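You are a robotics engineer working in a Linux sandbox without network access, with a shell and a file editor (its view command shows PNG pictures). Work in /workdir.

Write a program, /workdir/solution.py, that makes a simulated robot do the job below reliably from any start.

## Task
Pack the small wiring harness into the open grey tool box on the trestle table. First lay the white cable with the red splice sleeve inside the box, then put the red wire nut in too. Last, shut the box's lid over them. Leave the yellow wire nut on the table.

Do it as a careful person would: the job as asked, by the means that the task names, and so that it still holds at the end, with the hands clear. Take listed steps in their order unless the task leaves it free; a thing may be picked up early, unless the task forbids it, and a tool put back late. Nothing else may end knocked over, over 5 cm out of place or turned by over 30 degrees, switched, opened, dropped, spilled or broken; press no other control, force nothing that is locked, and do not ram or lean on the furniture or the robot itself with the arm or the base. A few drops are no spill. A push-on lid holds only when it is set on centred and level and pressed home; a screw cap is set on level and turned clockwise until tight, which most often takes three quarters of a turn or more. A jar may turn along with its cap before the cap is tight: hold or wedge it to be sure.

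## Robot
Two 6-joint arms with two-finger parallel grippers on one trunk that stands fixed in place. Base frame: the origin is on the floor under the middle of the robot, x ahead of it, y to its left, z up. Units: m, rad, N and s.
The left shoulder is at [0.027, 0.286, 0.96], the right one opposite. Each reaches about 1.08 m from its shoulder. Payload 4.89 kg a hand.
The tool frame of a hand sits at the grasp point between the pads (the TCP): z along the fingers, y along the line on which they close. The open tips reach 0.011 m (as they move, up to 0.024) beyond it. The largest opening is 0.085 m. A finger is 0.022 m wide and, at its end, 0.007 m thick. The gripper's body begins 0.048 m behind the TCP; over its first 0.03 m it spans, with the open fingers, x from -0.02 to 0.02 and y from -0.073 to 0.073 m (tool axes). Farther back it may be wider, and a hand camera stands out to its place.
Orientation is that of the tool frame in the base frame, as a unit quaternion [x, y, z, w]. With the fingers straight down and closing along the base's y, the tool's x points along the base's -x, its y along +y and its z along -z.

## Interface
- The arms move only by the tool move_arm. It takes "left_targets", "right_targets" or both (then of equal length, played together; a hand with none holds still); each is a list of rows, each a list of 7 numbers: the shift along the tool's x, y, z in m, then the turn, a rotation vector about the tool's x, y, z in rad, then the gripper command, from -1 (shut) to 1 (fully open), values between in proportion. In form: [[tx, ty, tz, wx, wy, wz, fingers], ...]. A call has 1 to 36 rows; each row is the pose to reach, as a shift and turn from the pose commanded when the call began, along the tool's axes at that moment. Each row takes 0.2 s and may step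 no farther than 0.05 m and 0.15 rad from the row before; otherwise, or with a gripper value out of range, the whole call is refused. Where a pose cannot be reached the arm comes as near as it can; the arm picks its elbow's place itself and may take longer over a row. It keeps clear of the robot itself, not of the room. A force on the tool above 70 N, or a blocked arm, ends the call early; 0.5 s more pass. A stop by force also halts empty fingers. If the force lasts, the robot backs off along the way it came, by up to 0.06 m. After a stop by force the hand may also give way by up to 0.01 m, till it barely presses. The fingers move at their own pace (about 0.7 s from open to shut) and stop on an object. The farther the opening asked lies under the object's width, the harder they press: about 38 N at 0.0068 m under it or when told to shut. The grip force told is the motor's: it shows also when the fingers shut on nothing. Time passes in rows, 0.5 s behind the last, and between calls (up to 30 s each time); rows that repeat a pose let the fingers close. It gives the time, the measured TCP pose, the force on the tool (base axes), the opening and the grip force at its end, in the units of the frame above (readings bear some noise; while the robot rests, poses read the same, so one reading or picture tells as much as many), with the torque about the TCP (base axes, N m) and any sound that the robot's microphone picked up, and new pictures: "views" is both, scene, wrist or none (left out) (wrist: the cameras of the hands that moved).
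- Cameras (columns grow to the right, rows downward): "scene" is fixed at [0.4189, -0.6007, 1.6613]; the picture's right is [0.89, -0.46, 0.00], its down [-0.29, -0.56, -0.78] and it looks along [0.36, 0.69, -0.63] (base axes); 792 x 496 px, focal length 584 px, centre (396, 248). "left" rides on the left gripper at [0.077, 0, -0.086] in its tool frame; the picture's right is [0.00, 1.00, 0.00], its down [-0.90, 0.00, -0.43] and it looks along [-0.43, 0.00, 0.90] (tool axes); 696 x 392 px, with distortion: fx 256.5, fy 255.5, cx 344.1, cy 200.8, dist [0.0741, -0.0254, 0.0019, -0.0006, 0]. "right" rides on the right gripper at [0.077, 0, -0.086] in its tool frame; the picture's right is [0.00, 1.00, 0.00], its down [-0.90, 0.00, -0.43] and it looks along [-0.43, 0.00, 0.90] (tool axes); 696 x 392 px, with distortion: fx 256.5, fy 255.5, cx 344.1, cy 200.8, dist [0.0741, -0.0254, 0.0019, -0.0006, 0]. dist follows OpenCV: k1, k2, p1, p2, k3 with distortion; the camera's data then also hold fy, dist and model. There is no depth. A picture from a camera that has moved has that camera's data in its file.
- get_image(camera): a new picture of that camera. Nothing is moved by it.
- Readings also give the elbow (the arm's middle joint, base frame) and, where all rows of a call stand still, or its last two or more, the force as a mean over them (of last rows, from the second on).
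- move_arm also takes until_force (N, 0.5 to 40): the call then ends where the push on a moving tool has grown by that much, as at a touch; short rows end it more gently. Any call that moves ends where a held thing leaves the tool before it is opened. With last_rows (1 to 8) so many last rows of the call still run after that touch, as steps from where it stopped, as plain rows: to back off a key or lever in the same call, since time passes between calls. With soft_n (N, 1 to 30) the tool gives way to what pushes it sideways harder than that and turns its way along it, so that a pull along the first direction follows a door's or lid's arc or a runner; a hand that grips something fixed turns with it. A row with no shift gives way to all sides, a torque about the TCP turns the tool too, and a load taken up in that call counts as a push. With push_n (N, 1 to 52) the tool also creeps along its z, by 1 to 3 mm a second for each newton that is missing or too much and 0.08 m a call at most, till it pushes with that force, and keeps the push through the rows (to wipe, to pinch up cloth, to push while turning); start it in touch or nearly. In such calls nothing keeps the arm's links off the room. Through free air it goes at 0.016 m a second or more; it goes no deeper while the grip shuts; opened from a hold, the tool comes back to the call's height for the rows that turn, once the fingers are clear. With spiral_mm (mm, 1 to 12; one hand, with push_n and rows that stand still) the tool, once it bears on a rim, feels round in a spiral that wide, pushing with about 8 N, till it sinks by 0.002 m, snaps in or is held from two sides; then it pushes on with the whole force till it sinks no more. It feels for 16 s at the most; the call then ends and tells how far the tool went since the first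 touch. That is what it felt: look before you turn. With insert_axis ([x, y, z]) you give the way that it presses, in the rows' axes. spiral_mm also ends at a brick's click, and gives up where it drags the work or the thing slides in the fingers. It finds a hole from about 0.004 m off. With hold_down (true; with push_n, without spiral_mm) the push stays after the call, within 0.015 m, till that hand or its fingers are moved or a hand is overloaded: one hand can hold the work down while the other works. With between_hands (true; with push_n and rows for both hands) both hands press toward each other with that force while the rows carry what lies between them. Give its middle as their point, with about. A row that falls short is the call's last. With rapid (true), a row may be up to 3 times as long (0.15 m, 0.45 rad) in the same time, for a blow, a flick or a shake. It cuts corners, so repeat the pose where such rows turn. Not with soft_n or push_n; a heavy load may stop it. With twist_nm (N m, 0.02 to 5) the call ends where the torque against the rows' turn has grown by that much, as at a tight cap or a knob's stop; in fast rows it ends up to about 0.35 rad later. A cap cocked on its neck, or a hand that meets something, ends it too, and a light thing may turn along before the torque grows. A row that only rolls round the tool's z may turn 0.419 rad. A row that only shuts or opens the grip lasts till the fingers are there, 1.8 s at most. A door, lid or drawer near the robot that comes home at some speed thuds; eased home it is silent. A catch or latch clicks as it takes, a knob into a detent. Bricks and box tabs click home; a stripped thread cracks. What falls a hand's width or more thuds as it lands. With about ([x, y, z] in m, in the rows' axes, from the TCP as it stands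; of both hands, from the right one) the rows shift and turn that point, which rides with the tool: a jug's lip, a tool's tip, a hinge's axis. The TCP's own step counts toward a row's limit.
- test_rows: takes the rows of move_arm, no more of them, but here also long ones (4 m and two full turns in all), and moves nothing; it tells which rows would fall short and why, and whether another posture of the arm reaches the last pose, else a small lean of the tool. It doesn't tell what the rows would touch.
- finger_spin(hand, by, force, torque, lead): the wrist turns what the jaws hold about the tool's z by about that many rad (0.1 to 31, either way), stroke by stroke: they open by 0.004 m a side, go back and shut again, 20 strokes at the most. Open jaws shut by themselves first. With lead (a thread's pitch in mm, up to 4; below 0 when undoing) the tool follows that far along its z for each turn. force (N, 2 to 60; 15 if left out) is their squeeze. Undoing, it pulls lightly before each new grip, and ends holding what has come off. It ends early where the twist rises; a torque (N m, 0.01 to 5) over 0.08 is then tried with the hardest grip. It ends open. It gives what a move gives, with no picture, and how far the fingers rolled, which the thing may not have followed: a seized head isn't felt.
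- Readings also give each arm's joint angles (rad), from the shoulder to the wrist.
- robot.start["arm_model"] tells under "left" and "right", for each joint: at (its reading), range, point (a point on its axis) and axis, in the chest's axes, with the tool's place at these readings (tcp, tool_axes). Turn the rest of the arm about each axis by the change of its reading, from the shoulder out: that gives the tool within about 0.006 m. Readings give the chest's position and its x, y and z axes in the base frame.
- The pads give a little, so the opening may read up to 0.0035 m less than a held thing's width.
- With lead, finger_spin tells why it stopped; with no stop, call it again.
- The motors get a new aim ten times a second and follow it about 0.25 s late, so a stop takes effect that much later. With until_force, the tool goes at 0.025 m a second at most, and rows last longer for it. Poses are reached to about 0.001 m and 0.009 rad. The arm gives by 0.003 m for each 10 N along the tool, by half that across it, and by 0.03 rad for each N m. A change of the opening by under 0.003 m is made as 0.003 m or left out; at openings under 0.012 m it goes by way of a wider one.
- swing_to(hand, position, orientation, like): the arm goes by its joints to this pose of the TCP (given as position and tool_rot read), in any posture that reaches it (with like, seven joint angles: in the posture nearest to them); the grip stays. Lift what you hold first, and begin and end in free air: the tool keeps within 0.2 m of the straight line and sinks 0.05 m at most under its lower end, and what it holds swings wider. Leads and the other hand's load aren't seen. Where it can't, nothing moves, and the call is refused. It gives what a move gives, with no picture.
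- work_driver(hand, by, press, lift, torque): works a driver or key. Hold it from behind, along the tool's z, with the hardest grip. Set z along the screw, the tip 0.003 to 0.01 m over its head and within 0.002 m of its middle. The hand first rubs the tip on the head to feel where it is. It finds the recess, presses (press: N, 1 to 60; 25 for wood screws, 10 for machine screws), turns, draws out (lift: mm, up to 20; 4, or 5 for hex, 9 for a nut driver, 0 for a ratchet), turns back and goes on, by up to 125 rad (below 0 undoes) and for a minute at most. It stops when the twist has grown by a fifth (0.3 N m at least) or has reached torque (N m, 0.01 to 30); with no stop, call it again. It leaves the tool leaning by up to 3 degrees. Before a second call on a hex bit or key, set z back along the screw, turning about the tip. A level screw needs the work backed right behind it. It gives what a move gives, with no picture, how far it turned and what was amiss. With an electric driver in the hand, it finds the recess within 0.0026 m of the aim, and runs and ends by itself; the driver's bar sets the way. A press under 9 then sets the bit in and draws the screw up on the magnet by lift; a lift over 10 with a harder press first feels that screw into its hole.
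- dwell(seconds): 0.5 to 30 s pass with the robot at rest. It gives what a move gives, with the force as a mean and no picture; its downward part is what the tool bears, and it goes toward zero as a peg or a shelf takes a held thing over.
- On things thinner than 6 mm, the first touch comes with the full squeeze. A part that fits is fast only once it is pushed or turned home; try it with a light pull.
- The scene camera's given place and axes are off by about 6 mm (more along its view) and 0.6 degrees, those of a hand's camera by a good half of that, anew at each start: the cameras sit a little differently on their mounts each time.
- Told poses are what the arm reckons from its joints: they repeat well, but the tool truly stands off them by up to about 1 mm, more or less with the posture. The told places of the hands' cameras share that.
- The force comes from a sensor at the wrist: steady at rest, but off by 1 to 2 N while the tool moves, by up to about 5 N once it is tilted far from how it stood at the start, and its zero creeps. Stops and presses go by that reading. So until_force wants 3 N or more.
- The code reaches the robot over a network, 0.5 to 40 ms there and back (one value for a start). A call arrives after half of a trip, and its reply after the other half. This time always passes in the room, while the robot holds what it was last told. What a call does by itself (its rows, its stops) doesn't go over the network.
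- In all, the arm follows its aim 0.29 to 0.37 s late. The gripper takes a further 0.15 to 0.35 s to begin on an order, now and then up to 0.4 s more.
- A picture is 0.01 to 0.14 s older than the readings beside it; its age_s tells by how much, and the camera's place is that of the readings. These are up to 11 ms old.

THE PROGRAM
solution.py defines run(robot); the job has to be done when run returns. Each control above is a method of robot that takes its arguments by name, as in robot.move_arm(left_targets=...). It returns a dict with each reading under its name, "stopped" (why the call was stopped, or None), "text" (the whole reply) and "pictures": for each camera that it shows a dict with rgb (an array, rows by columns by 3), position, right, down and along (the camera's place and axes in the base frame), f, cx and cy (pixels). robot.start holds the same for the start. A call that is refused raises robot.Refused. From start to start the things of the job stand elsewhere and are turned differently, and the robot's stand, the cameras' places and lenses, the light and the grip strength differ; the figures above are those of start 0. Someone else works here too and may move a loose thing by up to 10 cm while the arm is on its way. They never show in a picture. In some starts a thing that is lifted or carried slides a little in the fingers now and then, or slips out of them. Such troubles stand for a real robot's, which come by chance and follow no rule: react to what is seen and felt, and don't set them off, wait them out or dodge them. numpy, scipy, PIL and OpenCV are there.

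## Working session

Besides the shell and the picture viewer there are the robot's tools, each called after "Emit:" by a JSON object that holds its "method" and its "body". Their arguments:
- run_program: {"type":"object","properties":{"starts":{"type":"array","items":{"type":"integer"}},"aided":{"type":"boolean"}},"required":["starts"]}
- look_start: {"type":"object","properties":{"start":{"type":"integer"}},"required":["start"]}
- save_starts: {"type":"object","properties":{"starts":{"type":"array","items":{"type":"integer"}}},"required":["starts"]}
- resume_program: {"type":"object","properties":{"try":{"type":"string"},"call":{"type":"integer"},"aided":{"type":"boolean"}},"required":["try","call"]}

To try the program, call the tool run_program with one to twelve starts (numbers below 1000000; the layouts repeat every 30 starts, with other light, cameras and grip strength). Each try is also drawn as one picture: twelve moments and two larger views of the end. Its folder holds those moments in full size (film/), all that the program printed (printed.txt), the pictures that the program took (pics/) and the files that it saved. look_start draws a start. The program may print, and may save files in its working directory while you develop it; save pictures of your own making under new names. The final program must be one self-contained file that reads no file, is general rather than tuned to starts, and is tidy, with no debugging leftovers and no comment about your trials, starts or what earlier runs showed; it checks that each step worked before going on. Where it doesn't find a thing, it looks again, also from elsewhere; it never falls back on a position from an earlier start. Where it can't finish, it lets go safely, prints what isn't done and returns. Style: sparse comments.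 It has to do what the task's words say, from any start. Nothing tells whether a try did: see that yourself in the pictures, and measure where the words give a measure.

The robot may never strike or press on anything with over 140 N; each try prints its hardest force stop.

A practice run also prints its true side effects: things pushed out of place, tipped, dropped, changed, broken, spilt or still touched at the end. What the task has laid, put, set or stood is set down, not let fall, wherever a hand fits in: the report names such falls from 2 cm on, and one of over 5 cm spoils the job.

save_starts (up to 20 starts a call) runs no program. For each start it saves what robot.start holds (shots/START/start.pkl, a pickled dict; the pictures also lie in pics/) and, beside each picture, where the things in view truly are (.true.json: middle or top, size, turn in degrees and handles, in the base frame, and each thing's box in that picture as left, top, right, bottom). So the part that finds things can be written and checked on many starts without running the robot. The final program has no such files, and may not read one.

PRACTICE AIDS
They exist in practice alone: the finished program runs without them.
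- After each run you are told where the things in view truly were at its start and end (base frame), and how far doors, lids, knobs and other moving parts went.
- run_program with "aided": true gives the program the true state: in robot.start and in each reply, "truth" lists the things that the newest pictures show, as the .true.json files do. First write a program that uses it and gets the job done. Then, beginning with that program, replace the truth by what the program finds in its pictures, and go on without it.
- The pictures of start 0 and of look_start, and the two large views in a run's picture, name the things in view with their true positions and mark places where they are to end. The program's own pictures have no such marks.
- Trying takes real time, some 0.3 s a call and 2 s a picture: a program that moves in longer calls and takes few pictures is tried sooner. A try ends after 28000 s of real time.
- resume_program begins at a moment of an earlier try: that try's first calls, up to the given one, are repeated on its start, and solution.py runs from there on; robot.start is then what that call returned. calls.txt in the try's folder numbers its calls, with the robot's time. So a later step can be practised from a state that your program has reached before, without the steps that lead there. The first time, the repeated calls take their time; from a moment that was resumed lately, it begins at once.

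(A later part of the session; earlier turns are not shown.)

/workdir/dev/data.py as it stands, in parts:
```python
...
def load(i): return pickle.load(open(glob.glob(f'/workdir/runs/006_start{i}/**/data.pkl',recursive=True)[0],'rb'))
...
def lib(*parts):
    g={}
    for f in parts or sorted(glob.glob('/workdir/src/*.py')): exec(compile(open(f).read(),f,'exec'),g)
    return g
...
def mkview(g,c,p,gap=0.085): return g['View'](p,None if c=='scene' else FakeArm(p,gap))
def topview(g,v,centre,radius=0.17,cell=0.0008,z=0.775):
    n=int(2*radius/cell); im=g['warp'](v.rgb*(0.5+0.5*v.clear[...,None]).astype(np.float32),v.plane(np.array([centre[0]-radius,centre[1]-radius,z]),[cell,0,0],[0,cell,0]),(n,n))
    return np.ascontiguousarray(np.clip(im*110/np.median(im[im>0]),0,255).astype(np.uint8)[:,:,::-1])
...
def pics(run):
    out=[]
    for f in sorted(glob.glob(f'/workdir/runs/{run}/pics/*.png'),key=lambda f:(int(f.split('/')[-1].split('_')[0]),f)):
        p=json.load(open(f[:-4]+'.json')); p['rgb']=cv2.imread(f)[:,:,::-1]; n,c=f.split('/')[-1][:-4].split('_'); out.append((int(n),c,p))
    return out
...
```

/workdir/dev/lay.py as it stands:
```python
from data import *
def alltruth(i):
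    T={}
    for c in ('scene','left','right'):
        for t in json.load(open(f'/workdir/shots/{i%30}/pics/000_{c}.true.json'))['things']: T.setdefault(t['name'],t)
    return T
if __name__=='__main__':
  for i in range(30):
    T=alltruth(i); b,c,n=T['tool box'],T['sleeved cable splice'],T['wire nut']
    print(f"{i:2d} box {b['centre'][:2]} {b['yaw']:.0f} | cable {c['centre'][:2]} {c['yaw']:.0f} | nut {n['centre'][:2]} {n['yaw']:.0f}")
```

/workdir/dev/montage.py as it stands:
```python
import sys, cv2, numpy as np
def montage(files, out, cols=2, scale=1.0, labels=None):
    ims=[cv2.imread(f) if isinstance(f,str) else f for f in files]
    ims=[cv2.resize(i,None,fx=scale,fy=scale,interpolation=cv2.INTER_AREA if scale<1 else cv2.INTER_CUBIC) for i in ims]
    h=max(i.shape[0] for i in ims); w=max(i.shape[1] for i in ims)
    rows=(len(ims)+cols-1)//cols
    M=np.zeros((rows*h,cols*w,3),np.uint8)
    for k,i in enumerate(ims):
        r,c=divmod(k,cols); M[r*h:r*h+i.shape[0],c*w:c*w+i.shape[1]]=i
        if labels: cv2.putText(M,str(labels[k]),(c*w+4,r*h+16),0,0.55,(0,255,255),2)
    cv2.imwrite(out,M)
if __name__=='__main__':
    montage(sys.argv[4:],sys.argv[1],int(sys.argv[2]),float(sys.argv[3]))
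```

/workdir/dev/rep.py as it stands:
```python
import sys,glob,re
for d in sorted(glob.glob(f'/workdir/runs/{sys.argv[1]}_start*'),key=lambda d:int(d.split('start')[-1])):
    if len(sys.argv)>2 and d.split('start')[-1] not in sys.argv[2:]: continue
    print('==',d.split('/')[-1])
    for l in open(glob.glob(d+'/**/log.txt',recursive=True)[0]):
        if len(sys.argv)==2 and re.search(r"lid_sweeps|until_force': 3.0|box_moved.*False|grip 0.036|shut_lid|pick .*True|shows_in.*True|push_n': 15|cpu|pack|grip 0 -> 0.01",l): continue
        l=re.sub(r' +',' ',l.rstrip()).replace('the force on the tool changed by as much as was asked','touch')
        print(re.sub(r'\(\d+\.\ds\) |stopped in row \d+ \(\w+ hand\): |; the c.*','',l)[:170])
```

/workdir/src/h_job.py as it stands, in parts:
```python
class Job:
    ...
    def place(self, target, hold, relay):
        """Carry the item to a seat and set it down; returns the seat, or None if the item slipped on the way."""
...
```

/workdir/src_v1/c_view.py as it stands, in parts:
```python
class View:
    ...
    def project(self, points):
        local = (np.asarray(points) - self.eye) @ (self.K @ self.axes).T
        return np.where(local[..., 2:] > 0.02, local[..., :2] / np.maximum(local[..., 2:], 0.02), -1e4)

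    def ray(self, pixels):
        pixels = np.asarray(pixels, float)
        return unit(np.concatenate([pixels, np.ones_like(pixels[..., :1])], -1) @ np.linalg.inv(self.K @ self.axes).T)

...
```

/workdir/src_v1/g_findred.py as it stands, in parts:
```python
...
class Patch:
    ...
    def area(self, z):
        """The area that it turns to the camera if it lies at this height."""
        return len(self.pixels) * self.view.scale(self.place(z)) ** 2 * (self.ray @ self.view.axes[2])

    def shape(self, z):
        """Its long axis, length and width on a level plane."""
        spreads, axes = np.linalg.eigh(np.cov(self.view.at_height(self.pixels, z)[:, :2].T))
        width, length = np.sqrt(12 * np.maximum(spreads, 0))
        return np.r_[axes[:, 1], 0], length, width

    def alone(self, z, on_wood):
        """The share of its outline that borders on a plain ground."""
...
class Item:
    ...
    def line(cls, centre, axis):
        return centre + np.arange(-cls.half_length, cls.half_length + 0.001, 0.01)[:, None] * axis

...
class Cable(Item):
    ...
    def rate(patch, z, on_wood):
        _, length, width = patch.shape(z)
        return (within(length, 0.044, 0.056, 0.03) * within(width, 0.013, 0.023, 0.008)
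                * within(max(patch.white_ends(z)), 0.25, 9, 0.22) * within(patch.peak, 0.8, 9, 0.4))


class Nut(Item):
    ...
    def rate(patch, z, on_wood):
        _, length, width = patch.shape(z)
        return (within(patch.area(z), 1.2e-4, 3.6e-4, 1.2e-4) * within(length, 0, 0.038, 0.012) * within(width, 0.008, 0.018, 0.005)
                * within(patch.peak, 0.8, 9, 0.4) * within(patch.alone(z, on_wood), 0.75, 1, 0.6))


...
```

```bash
cd /workdir; python3 dev/rep.py 016 150 | cut -c1-190 | sed -n '24,52p'; python3 dev/rep.py 016 157 | cut -c1-170 | sed -n '8,36p';  python3 dev/rep.py 016 164 | cut -c1-170 | sed -n '28,75p'; python3 dev/rep.py 016 171 | grep measure | cut -c1-150
```

```text
[ 156.2] measure the cable [ 0.5543 -0.0525 0.7824] r 1.00 yaw 45 ground 0.775 miss 0.5 pts 228 ERR [0.3 0.5 2.4]
[ 156.2] handling left none
[ 156.2] handling right [ 0.5543 -0.0525 0.801 ] z [ 0. 0. -1.] y [-0.71 0.7 0. ] cost 1.3
[ 172.2] shows_in True
[ 176.9] shows_in True
[ 179.1] grip 0 -> 0.012 [ 0.5541 -0.0522 0.8009]
[ 182.2] pick True right gap 0.012
[ 185.9] box_moved False [ 0.8891 -0.0464] 4.3 err [0.0757 0.5901] 0.3
[ 198.5] grip 0.036 -> 0.0361 [ 0.8389 -0.0501 0.8031]
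[ 201.5] set_down True local [-0.05 0. 0.03] z [ 0. 0. -1.] y [-0.56 0.83 0. ] cost 1.2
[ 201.5] pack the cable [-0.0526 -0.004 0.026 ]
[ 210.4] look_at [0.6711 0.2739 0.782 ] left 1821
[ 223.9] measure the red wire nut [0.671 0.2731 0.7817] r 1.00 yaw 96 ground 0.775 miss 0.4 pts 7647 ERR [-0. 0.1 -6.3]
[ 223.9] handling left none
[ 223.9] handling right [0.6629 0.2666 0.8071] z [ 0.29 0.24 -0.93] y [-0.88 0.45 -0.16] cost 11.9
[ 251.3] shows_in True
[ 256.1] shows_in True
[ 258.4] grip 0 -> 0.0131 [0.6627 0.2663 0.8086]
[ 261.4] pick True right gap 0.0131
[ 265.8] HOOK[-0.2 0.07 0.24]
[ 267.8] !! heard: thud
[ 267.8] grip 0.03 -> 0.0299 [0.6873 0.0051 1.0103]
[ 270.0] grip 0 -> 0.0 [0.6873 0.0051 1.0103]
[ 278.5] look_at [0.6873 0.0051 0.775 ] left 639
[ 282.5] look_at [0.6873 0.0051 0.775 ] left 639
[ 289.4] look_at [ 0.7751 -0.0511 0.786 ] left 459
[ 291.8] look_at [ 0.7 -0.1 0.775] left 542
[ 293.8] look_at [ 0.8247 -0.0556 0.786 ] left 446
[ 296.3] look_at [ 0.95 -0.1 0.775] left 134
[ 67.2] grip 0 -> 0.012 [0.6861 0.3395 0.8012]
[ 70.2] pick True left gap 0.012
[ 73.1] HOOK[-0.25 -0. 0.2 ]
[ 75.1] grip 0.03 -> 0.03 [0.6893 0.1035 0.978 ]
[ 77.4] grip 0 -> 0.0 [0.6893 0.1035 0.978 ]
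[ 80.0] look_at [0.6893 0.1035 0.775 ] left 2298
[ 92.4] measure the cable [0.7042 0.0869 0.7828] r 1.00 yaw 164 ground 0.775 miss 0.7 pts 1947 ERR [ 0.2 -0.1 2.8]
[ 92.4] handling left [0.6707 0.1038 0.8067] z [ 0.42 -0.3 -0.85] y [ 0.36 0.92 -0.15] cost 23.7
[ 104.3] shows_in True
[ 109.1] shows_in True
[ 111.4] grip 0 -> 0.0 [0.6713 0.1039 0.8072]
[ 113.7] grip 0.036 -> 0.036 [0.6711 0.104 0.8069]
[ 116.9] pick False left gap 0.036
[ 121.3] look_at [0.7042 0.0869 0.7828] left 2064
[ 134.3] measure the cable [0.7024 0.082 0.7829] r 1.00 yaw 168 ground 0.775 miss 0.4 pts 1923 ERR [ 0.4 -0. 2.9]
[ 134.3] handling left [0.6582 0.1 0.8052] z [ 0.61 -0.31 -0.73] y [ 0.32 0.94 -0.13] cost 42.2
[ 134.3] handling right [0.6582 0.1 0.8052] z [ 0.61 -0.31 -0.73] y [-0.32 -0.94 0.13] cost 39.0
[ 156.2] shows_in True
[ 161.1] shows_in True
[ 162.4] . right {} [0.6587 0.1002 0.8057] F [-1.2 4. 2.9] gap 0.0 the held thing left the tool
[ 162.4] grip 0 -> 0.0 [0.6587 0.1002 0.8057]
[ 164.9] grip 0.036 -> 0.036 [0.6587 0.1002 0.8057]
[ 168.6] pick False right gap 0.036
[ 182.4] look_at [0.7024 0.082 0.7829] left 1980
[ 195.4] measure the cable [0.702 0.077 0.7826] r 1.00 yaw 175 ground 0.775 miss 0.6 pts 1902 ERR [-0. -0. 2.6]
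[ 195.4] handling left none
[ 195.4] handling right none
[ 198.8] look_at [0.702 0.077 0.7826] left 2005
[ 211.8] measure the cable [0.7021 0.0771 0.7828] r 1.00 yaw 175 ground 0.775 miss 0.4 pts 2754 ERR [0.1 0.1 2.8]
[ 157.5] handling left [0.8719 0.2544 0.8033] z [ 0.5 0. -0.87] y [-0. 1. 0.] cost 24.8
[ 173.0] shows_in True
[ 177.8] shows_in True
[ 180.2] grip 0 -> 0.0139 [0.8714 0.2548 0.8032]
[ 183.5] pick True left gap 0.0139
[ 186.5] HOOK[ 0.24 -0.04 0.21]
[ 188.8] !! heard: thud
[ 188.8] grip 0.03 -> 0.03 [0.7865 0.1783 0.9846]
[ 191.2] grip 0 -> 0.0 [0.7865 0.1783 0.9846]
[ 194.3] look_at [0.7865 0.1783 0.775 ] left 1373
[ 196.4] look_at [0.7865 0.1783 0.775 ] left 1373
[ 198.8] look_at [0.7 0.15 0.775] left 672
[ 201.9] look_at [0.7293 0.0412 0.775 ] left 647
[ 205.5] look_at [ 1.0259 -0.0133 0.782 ] left 202
[ 220.5] measure the red wire nut at [ 0.9815 -0.0185 0.782 ] rating 0.22: none
[ 224.6] look_at [ 0.9815 -0.0241 0.782 ] left 269
[ 226.6] look_at [ 0.95 -0.1 0.775] left 211
[ 230.6] look_at [ 0.7 -0.1 0.775] left 335
[ 241.7] look_at [ 0.7004 -0.1567 0.775 ] right 1287
[ 245.8] look_at [ 0.8894 -0.2187 0.782 ] right 1102
[ 255.9] look_at [0.5947 0.3192 0.782 ] left 2061
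[ 268.2] measure the red wire nut [0.5903 0.3347 0.7801] r 1.00 yaw 55 ground 0.775 miss 0.4 pts 129 ERR [0.3 1.7 6.1]
[ 268.2] handling left [0.5903 0.3347 0.801 ] z [ 0. 0. -1.] y [-0.82 0.57 0. ] cost 25.8
[ 268.2] handling right [0.5707 0.3311 0.8022] z [ 0.66 0.12 -0.74] y [-0.18 0.98 0. ] cost 25.5
[ 290.5] shows_in False
[ 293.6] pick False right gap 0.0365
[ 302.7] look_at [0.5903 0.3347 0.7801] left 2151
[ 314.8] measure the red wire nut [0.5905 0.3348 0.7801] r 1.00 yaw 56 ground 0.775 miss 0.3 pts 327 ERR [0.5 1.8 6.1]
[ 314.8] handling left [0.5905 0.3348 0.801 ] z [ 0. 0. -1.] y [ 0.82 -0.57 0. ] cost 31.7
[ 314.8] handling right [0.5696 0.3331 0.8094] z [ 0.58 0.05 -0.81] y [-0.48 0.82 -0.3 ] cost 25.1
[ 345.8] grip 0 -> 0.0 [0.5699 0.3337 0.8095]
[ 348.1] grip 0.036 -> 0.036 [0.5699 0.3337 0.8095]
[ 351.7] pick False right gap 0.036
[ 360.9] look_at [0.5905 0.3348 0.7801] left 2152
[ 373.2] measure the red wire nut [0.5902 0.3349 0.7801] r 1.00 yaw 56 ground 0.775 miss 0.4 pts 276 ERR [0.2 1.9 6.1]
[ 373.2] handling left [0.5957 0.3285 0.8033] z [-0.22 0.26 -0.94] y [-0.76 -0.65 0. ] cost 25.9
[ 373.2] handling right [0.5625 0.3304 0.8075] z [ 0.71 0.11 -0.7 ] y [-0.1 -0.96 -0.25] cost 33.5
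[ 394.5] grip 0 -> 0.0139 [0.5949 0.3284 0.8042]
[ 397.8] pick True left gap 0.0137
[ 408.9] box_moved False [ 0.7148 -0.0578] 81.7 err [-2.1527 2.2254] -0.3
[ 420.0] . left {'until_force': 4.0} [ 0.6931 -0.0648 0.8173] F [-0.7 -0.8 0.8] gap 0.0137 touch
[ 422.3] grip 0.036 -> 0.0365 [ 0.6931 -0.0648 0.8173]
[ 425.6] set_down True local [-0.0134 0.0232 0.0358] z [-0.34 -0.43 -0.84] y [ 0.9 -0.41 -0.16] cost 17.7
[ 431.9] look_at [ 0.6815 -0.0782 0.786 ] left 324
[ 434.3] look_at [ 0.6815 -0.0782 0.786 ] left 324
[ 445.7] look_at [ 0.7004 -0.1567 0.775 ] right 1287
[ 457.6] look_at [0.7293 0.0412 0.775 ] left 647
[ 461.1] look_at [ 1.027 -0.0136 0.782 ] left 202
[ 51.0] measure the cable [ 0.4519 -0.0624 0.782 ] r 1.00 yaw 130 ground 0.775 miss 0.8 pts 42 ERR [-0.1 -0.4 2. ]
[ 107.0] measure the cable [ 0.5749 -0.0978 0.7819] r 1.00 yaw 78 ground 0.775 miss 0.5 pts 669 ERR [0.9 0.2 1.9]
[ 176.5] measure the red wire nut [0.5009 0.1429 0.7818] r 1.00 yaw -170 ground 0.775 miss 0.6 pts 2808 ERR [-0.1 -0.1 -6.2]
[ 354.1] measure the red wire nut at [0.8319 0.5226 0.782 ] rating 0.70: none
```

View /workdir/runs/016_start150/film.png

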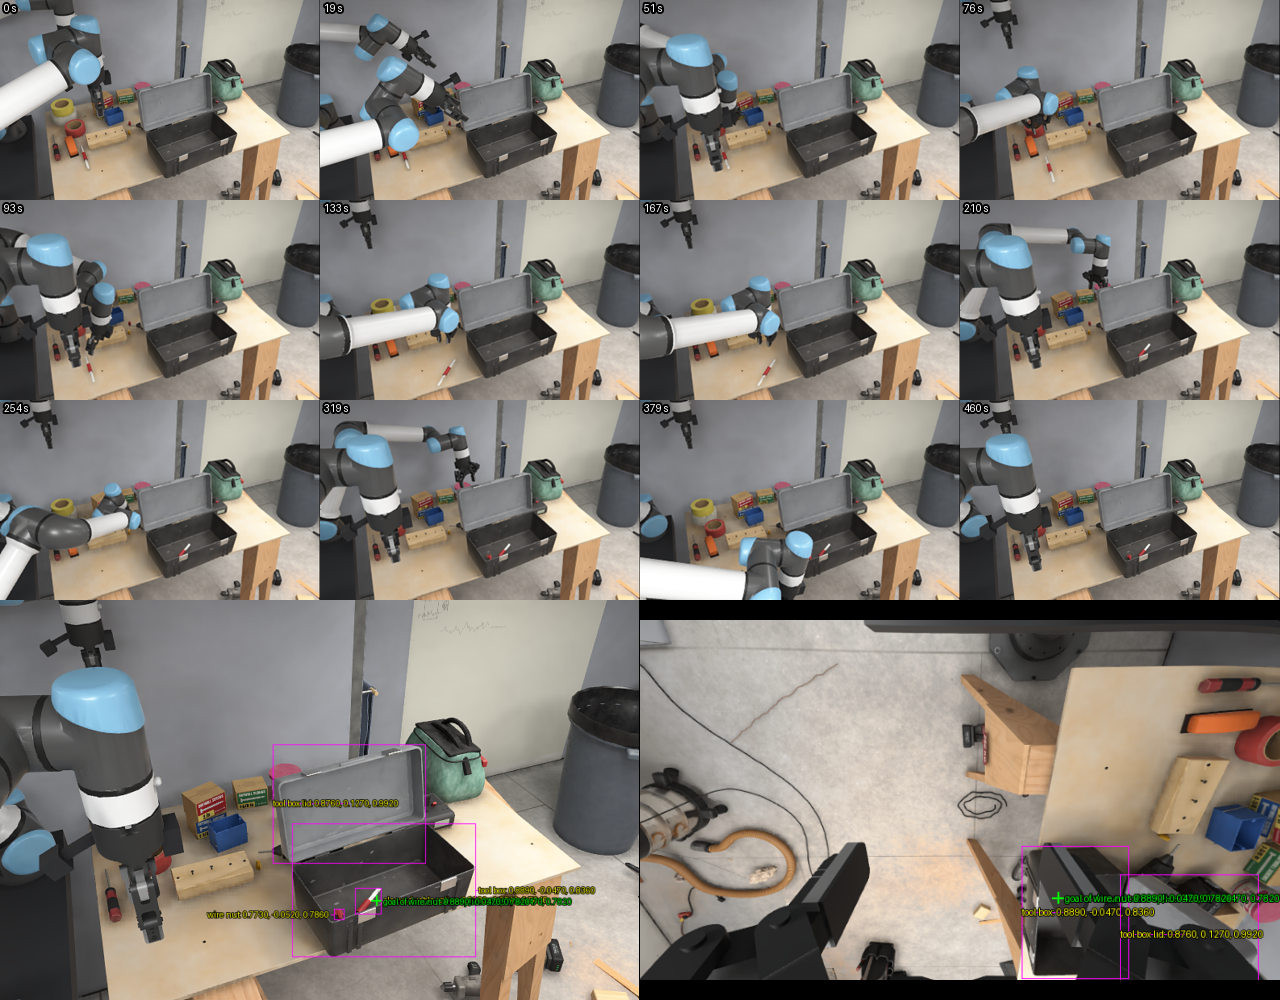

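```bash
cd /workdir; grep -n -B3 -A3 "blocked" runs/016_start150/log.txt | cut -c1-220; cat > dev/t_lying.py <<'E'
from data import *
g=lib(); np.set_printoptions(precision=3,suppress=True,linewidth=220)
cases=[('016_start150',[0.773,-0.052,0.786],110,1),('016_start153',[0.754,-0.223,0.786],108,1),('016_start153',[0.737,0.111,0.782],80,0),('016_start161',[0.691,-0.174,0.786],130,1),('016_start164',[0.697,-0.071,0.786],190,1),('016_start164',[0.59,0.333,0.782],95,0),('016_start171',[0.725,-0.05,0.786],100,1)]
rows=[]
for run,pos,n0,inside in cases:
    pos=np.array(pos); crops=[]; print(run,pos)
    for n,c,p in pics(run):
        if n<n0 or c=='scene' or len(crops)>=8: continue
        v=mkview(g,c,p)
        if np.linalg.norm(v.eye-pos)>0.5 or v.ray(v.project(pos))[2]>-0.8: continue
        for pa in g['patches'](v):
            if np.linalg.norm(pa.place(pos[2])-pos)<0.015:
                z=pos[2]; _,l,w=pa.shape(z)
                if len(crops)%3==0: print(f'   {n} area {pa.area(z)*1e4:.2f} l {l:.3f} w {w:.3f} peak {pa.peak:.2f} alone {pa.alone(z,not inside):.2f} rate {g["Nut"].rate(pa,z,not inside):.2f}')
                x,y=pa.middle.astype(int); im=cv2.copyMakeBorder(v.rgb.astype(np.uint8)[:,:,::-1],30,30,30,30,0)[y:y+60,x:x+60]
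                crops.append(cv2.resize(im,None,fx=2.4,fy=2.4,interpolation=cv2.INTER_CUBIC)); break
    rows.append(np.hstack(crops+[np.zeros((144,144,3),np.uint8)]*(8-len(crops))))
cv2.imwrite('/workdir/view/a.png',np.vstack(rows))
E
cd dev; python3 t_lying.py
```

```text
54-[ 316.4]    look_at (0.3s) [0.7   0.15  0.775] left 855
55-[ 318.9]    look_at (0.3s) [0.818  0.2329 0.782 ] left 714
56-[ 321.9]    look_at (0.5s) [0.7   0.4   0.775] left 2055
57:[ 324.0]      . left {} [0.6592 0.4187 0.9836] F [ 0.5  0.5 -0.1] gap 0.0851 stopped in row 3 (left hand): the arm was blocked (forearm on something outside); the comm []
58-[ 324.0]      go FAILED left 1383 [0.6592 0.4187 0.9836] [0.7861 0.5456 0.9834]
59-[ 339.4]    look_at (0.5s) [0.8282 0.5103 0.782 ] right 40
60-[ 355.6]    look_at (0.3s) [0.95  0.4   0.775] left 751
016_start150 [ 0.773 -0.052  0.786]
   142 area 4.43 l 0.025 w 0.019 peak 0.98 alone 1.00 rate 0.23
   149 area 5.08 l 0.026 w 0.021 peak 1.15 alone 1.00 rate 0.00
   211 area 3.90 l 0.025 w 0.019 peak 1.44 alone 1.00 rate 0.61
016_start153 [ 0.754 -0.223  0.786]
   141 area 4.62 l 0.028 w 0.019 peak 1.34 alone 1.00 rate 0.13
   149 area 5.31 l 0.027 w 0.022 peak 1.14 alone 1.00 rate 0.00
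   180 area 5.26 l 0.026 w 0.021 peak 1.12 alone 1.00 rate 0.00
016_start153 [0.737 0.111 0.782]
   109 area 4.33 l 0.025 w 0.018 peak 1.10 alone 1.00 rate 0.36
   115 area 4.33 l 0.025 w 0.018 peak 1.18 alone 1.00 rate 0.39
   122 area 4.40 l 0.025 w 0.019 peak 1.07 alone 1.00 rate 0.30
016_start161 [ 0.691 -0.174  0.786]
   140 area 4.53 l 0.026 w 0.019 peak 1.28 alone 1.00 rate 0.19
   148 area 5.26 l 0.027 w 0.022 peak 1.21 alone 1.00 rate 0.00
   180 area 5.50 l 0.028 w 0.024 peak 1.24 alone 1.00 rate 0.00
016_start164 [ 0.697 -0.071  0.786]
   222 area 4.81 l 0.025 w 0.020 peak 1.14 alone 1.00 rate 0.00
   231 area 3.70 l 0.024 w 0.017 peak 1.02 alone 1.00 rate 0.91
   277 area 4.71 l 0.025 w 0.021 peak 1.08 alone 1.00 rate 0.03
016_start164 [0.59  0.333 0.782]
   147 area 2.88 l 0.024 w 0.012 peak 0.99 alone 1.00 rate 1.00
   153 area 2.88 l 0.024 w 0.012 peak 1.03 alone 1.00 rate 1.00
   168 area 2.88 l 0.023 w 0.012 peak 1.04 alone 1.00 rate 1.00
016_start171 [ 0.725 -0.05   0.786]
   119 area 5.24 l 0.025 w 0.023 peak 1.13 alone 1.00 rate 0.00
   125 area 4.79 l 0.024 w 0.021 peak 1.13 alone 1.00 rate 0.00
   145 area 5.26 l 0.025 w 0.025 peak 1.11 alone 1.00 rate 0.00
```

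View /workdir/view/a.png

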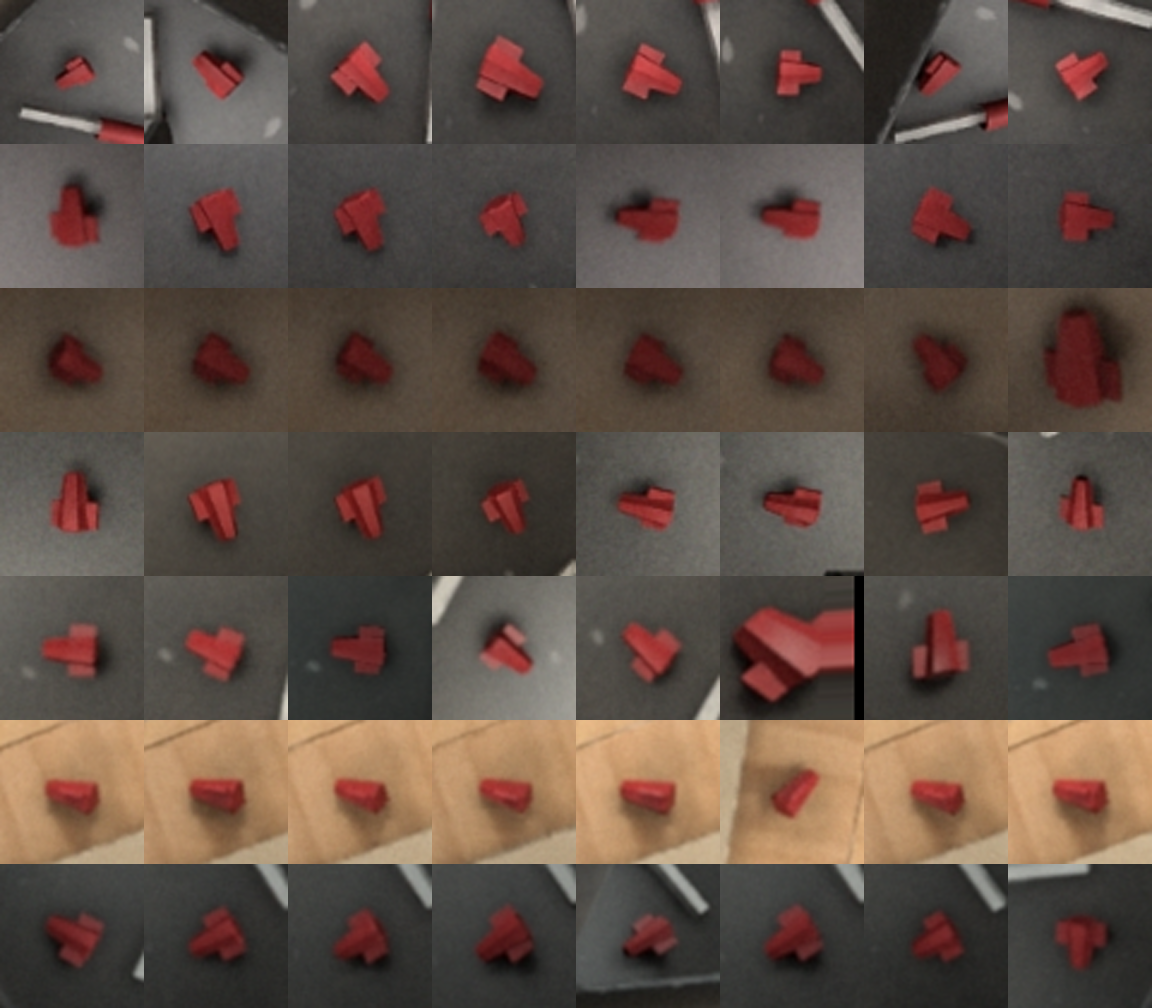

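```bash
cd /workdir/dev; python3 lay.py; sed -n '1,3p;125,131p' ../runs/016_start150/calls.txt | cut -c1-250; cat t_rate2.py
```

```text
 0 box [0.889, -0.047] 4 | cable [0.391, 0.118] 92 | nut [0.671, 0.273] 99
 1 box [0.69, -0.1] -90 | cable [0.665, 0.39] 48 | nut [0.982, 0.312] -93
 2 box [0.733, -0.158] 84 | cable [0.71, 0.304] -104 | nut [1.045, 0.362] 39
 3 box [0.74, -0.2] -90 | cable [0.758, 0.26] 152 | nut [0.884, 0.238] -138
 4 box [0.74, -0.1] -90 | cable [0.792, 0.269] 124 | nut [0.88, 0.221] 137
 5 box [0.701, -0.197] -86 | cable [0.703, 0.284] 98 | nut [0.832, 0.144] -82
 6 box [0.69, -0.15] -90 | cable [0.742, 0.322] 12 | nut [0.996, 0.285] -8
 7 box [0.69, -0.15] -90 | cable [0.686, 0.339] 125 | nut [0.977, 0.232] 70
 8 box [0.736, -0.089] 99 | cable [0.664, 0.354] -54 | nut [0.889, 0.26] -123
 9 box [0.708, -0.14] 91 | cable [0.724, 0.197] -93 | nut [0.835, 0.197] 173
10 box [0.69, -0.1] -90 | cable [0.683, 0.442] 26 | nut [0.823, 0.177] -147
11 box [0.69, -0.15] -90 | cable [0.696, 0.166] -104 | nut [0.942, 0.12] 63
12 box [0.69, -0.15] -90 | cable [0.748, 0.293] -68 | nut [0.968, 0.183] 112
13 box [0.706, -0.188] 86 | cable [0.735, 0.283] -110 | nut [0.879, 0.079] 116
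14 box [0.717, -0.06] 82 | cable [0.782, 0.384] 161 | nut [0.886, 0.254] 3
15 box [0.74, -0.2] -90 | cable [0.754, 0.307] -92 | nut [1.008, 0.127] 148
16 box [0.69, -0.1] -90 | cable [0.679, 0.226] 143 | nut [0.952, 0.205] -23
17 box [0.677, -0.261] 89 | cable [0.641, 0.108] -37 | nut [0.974, 0.116] 152
18 box [0.74, -0.2] -90 | cable [0.745, 0.273] 107 | nut [0.888, 0.21] 96
19 box [0.686, -0.113] 86 | cable [0.63, 0.319] 30 | nut [0.823, 0.208] -100
20 box [0.892, 0.022] -170 | cable [0.421, -0.016] 77 | nut [0.53, 0.311] 137
21 box [0.861, -0.032] 5 | cable [0.452, -0.062] -50 | nut [0.501, 0.143] 64
22 box [0.69, -0.15] -90 | cable [0.641, 0.314] -156 | nut [0.964, 0.166] 84
23 box [0.74, -0.15] -90 | cable [0.7, 0.359] 100 | nut [1.038, 0.303] 3
24 box [0.667, -0.342] -96 | cable [0.711, 0.023] -48 | nut [0.967, 0.183] -76
25 box [0.747, -0.077] 92 | cable [0.763, 0.423] -27 | nut [1.035, 0.341] 99
26 box [0.718, -0.24] -83 | cable [0.734, 0.217] 51 | nut [1.001, 0.092] 164
27 box [0.692, -0.284] 88 | cable [0.692, 0.15] -117 | nut [0.97, 0.379] 41
28 box [0.674, -0.117] 89 | cable [0.723, 0.295] 169 | nut [0.945, 0.13] -49
29 box [0.691, -0.065] -92 | cable [0.723, 0.443] -21 | nut [0.957, 0.193] -78
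1 2.6 s move_arm
2 2.6 s get_image
3 5.0 s move_arm
125 296.3 s get_image
126 302.4 s move_arm
127 302.4 s get_image
128 308.6 s move_arm
129 313.4 s move_arm
130 313.4 s get_image
131 316.4 s move_arm
from data import *
np.set_printoptions(suppress=True,precision=2,linewidth=200)
rows,crops=pickle.load(open('view/rate.pkl','rb'))
print('nutrate cabrate area len wid peak alone alone0')
for kind in('near','far','scene'):
    for k in('nut','cab','oth'):
        A=np.array([r[3:11] for r in rows if r[:2]==(kind,k)]); print(kind,k,len(A))
        if k!='oth' and kind=='near': print(np.percentile(A,[0,5,50,95,100],axis=0))
        elif k!='oth': print(np.percentile(A[:,:2],[0,5,25,50],axis=0).T.ravel())
        else: print(np.sort(A[:,0])[-8:],np.sort(A[:,1])[-8:])
I=sorted([i for i,r in enumerate(rows) if r[:2]==('near','nut')],key=lambda i:rows[i][3])[:16]
J=sorted([i for i,r in enumerate(rows) if r[:2]==('near','oth')],key=lambda i:-rows[i][3])[:16]
K=sorted([i for i,r in enumerate(rows) if r[:2]==('far','oth')],key=lambda i:-rows[i][3])[:8]
for i in I[:10]+J[:10]: print(rows[i][1:3],np.array(rows[i][3:]))
montage([cv2.resize(crops[i],None,fx=3.5,fy=3.5,interpolation=cv2.INTER_CUBIC) for i in I+J+K],'view/a.png',8,1,[f'{rows[i][2]} {rows[i][3]:.2f}' for i in I+J+K])
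```

```bash
cd /workdir/dev; cat > t_wall.py <<'E'
from data import *
g=lib()
ims=[]
for i in (0,20,21,24,25,19):
    s=pickle.load(open(f'/workdir/shots/{i}/start.pkl','rb')); v=g['View'](s['pictures']['scene'])
    c=(0.8,0); r=0.9; cell=0.004
    im=topview(g,v,c,r,cell)
    for k in np.arange(-0.8,0.81,0.2):
        j=int((k+r)/cell); cv2.line(im,(0,j),(450,j),(0,255,255),1) if abs(abs(k)-0.6)<.01 or abs(k)<.01 else None
    for x in (0.4,0.6,1.2,1.4):
        j=int((x-c[0]+r)/cell); cv2.line(im,(j,0),(j,450),(0,255,0),1)
    ims.append(im[::-1].copy())
montage(ims,'/workdir/view/a.png',3,1,[0,20,21,24,25,19])
E
python3 t_wall.py
```

```text
(no output)
```

View /workdir/view/a.png

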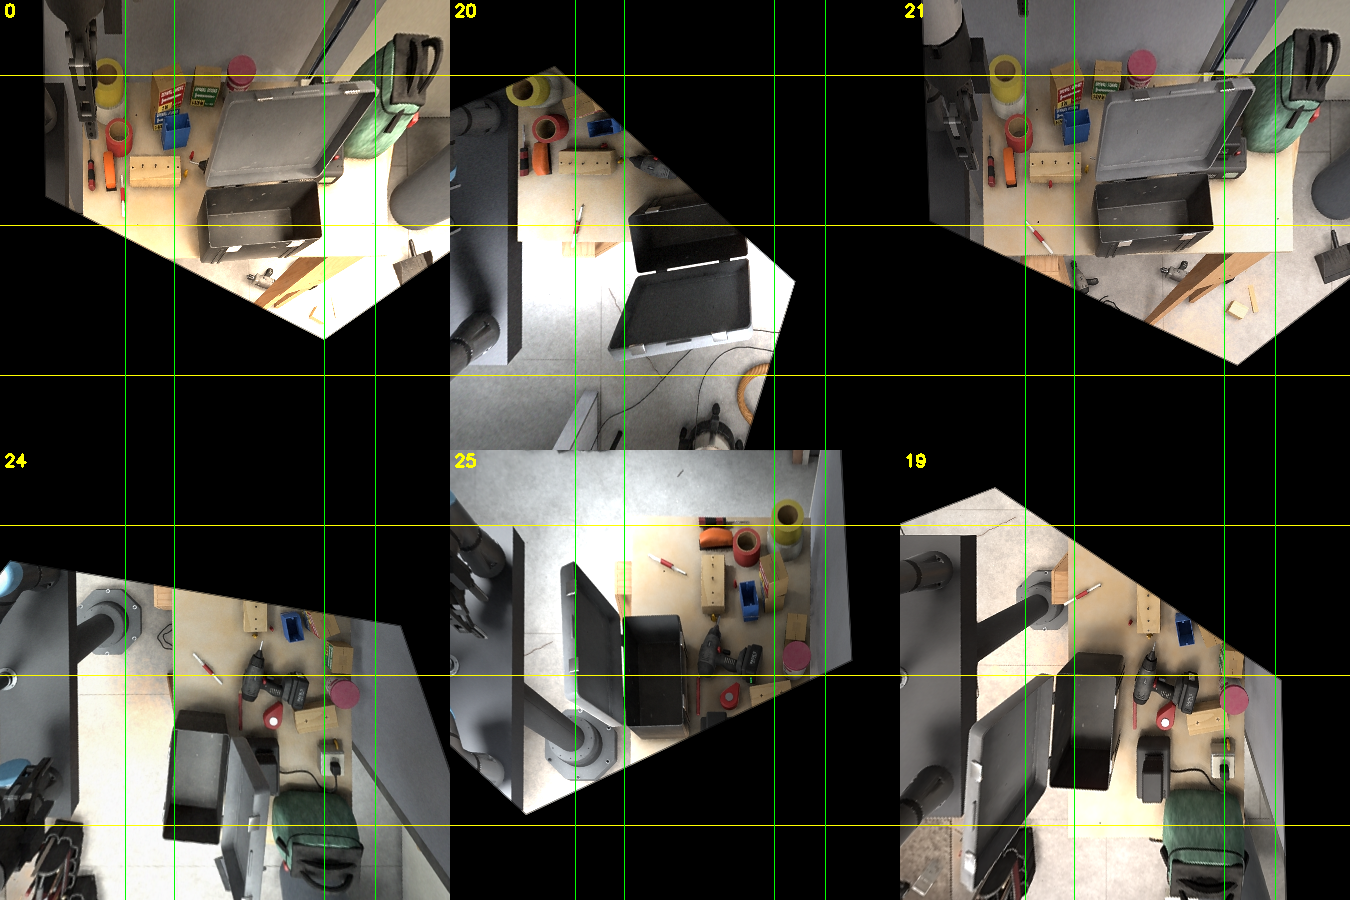

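```bash
cd /workdir; grep -h -B0 "handling" runs/01[2-6]*/log.txt | awk '{print}' | grep -v none | python3 -c "
import sys,re,collections
c=collections.Counter()
for l in sys.stdin:
    y=[float(x) for x in re.search(r' y \[(.*?)\]',l)[1].split()]; z=[float(x) for x in re.search(r' z \[(.*?)\]',l)[1].split()]
    c[(round(abs(y[2]),1),round(z[2],1))]+=1
print(sorted(c.items()))"
for f in runs/01[2-5]*/log.txt; do awk -v f=$f '/measure/{c=($0~/cable/)} /handling/&&c&&!/none/{print f, $0}' $f; done | grep -v "0\. *\] cost" | cut -c1-180; python3 - <<'E'
import json
for t in json.load(open('/workdir/shots/0/pics/000_scene.true.json'))['things']:
    if 'cable' in t['name'] or 'nut' in t['name']: print(t)
E
```

```text
runs/014_start137/log.txt [  88.3]    handling (1.4s) left [0.6532 0.0063 0.8067] z [ 0.48 -0.21 -0.85] y [ 0.16  0.98 -0.15] cost 29.5
runs/014_start137/log.txt [ 129.6]    handling (1.3s) left [0.6685 0.0029 0.8071] z [ 0.29 -0.24 -0.93] y [ 0.28  0.95 -0.16] cost 26.0
{'name': 'sleeved cable splice', 'centre': [0.391, 0.118, 0.78], 'size': [0.17, 0.012, 0.01], 'yaw': 92.0, 'tilt': 0, 'foot_top_z': [0.775, 0.785], 'box': [184, 384, 214, 455]}
{'name': 'wire nut', 'centre': [0.671, 0.273, 0.788], 'size': [0.024, 0.017, 0.026], 'yaw': 99.0, 'tilt': 0, 'foot_top_z': [0.775, 0.801], 'box': [308, 304, 316, 317]}Traceback (most recent call last):
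  File "<string>", line 5, in <module>
    y=[float(x) for x in re.search(r' y \[(.*?)\]',l)[1].split()]; z=[float(x) for x in re.search(r' z \[(.*?)\]',l)[1].split()]
                         ~~~~~~~~~~~~~~~~~~~~~~~~~~~~^^^
TypeError: 'NoneType' object is not subscriptable
```

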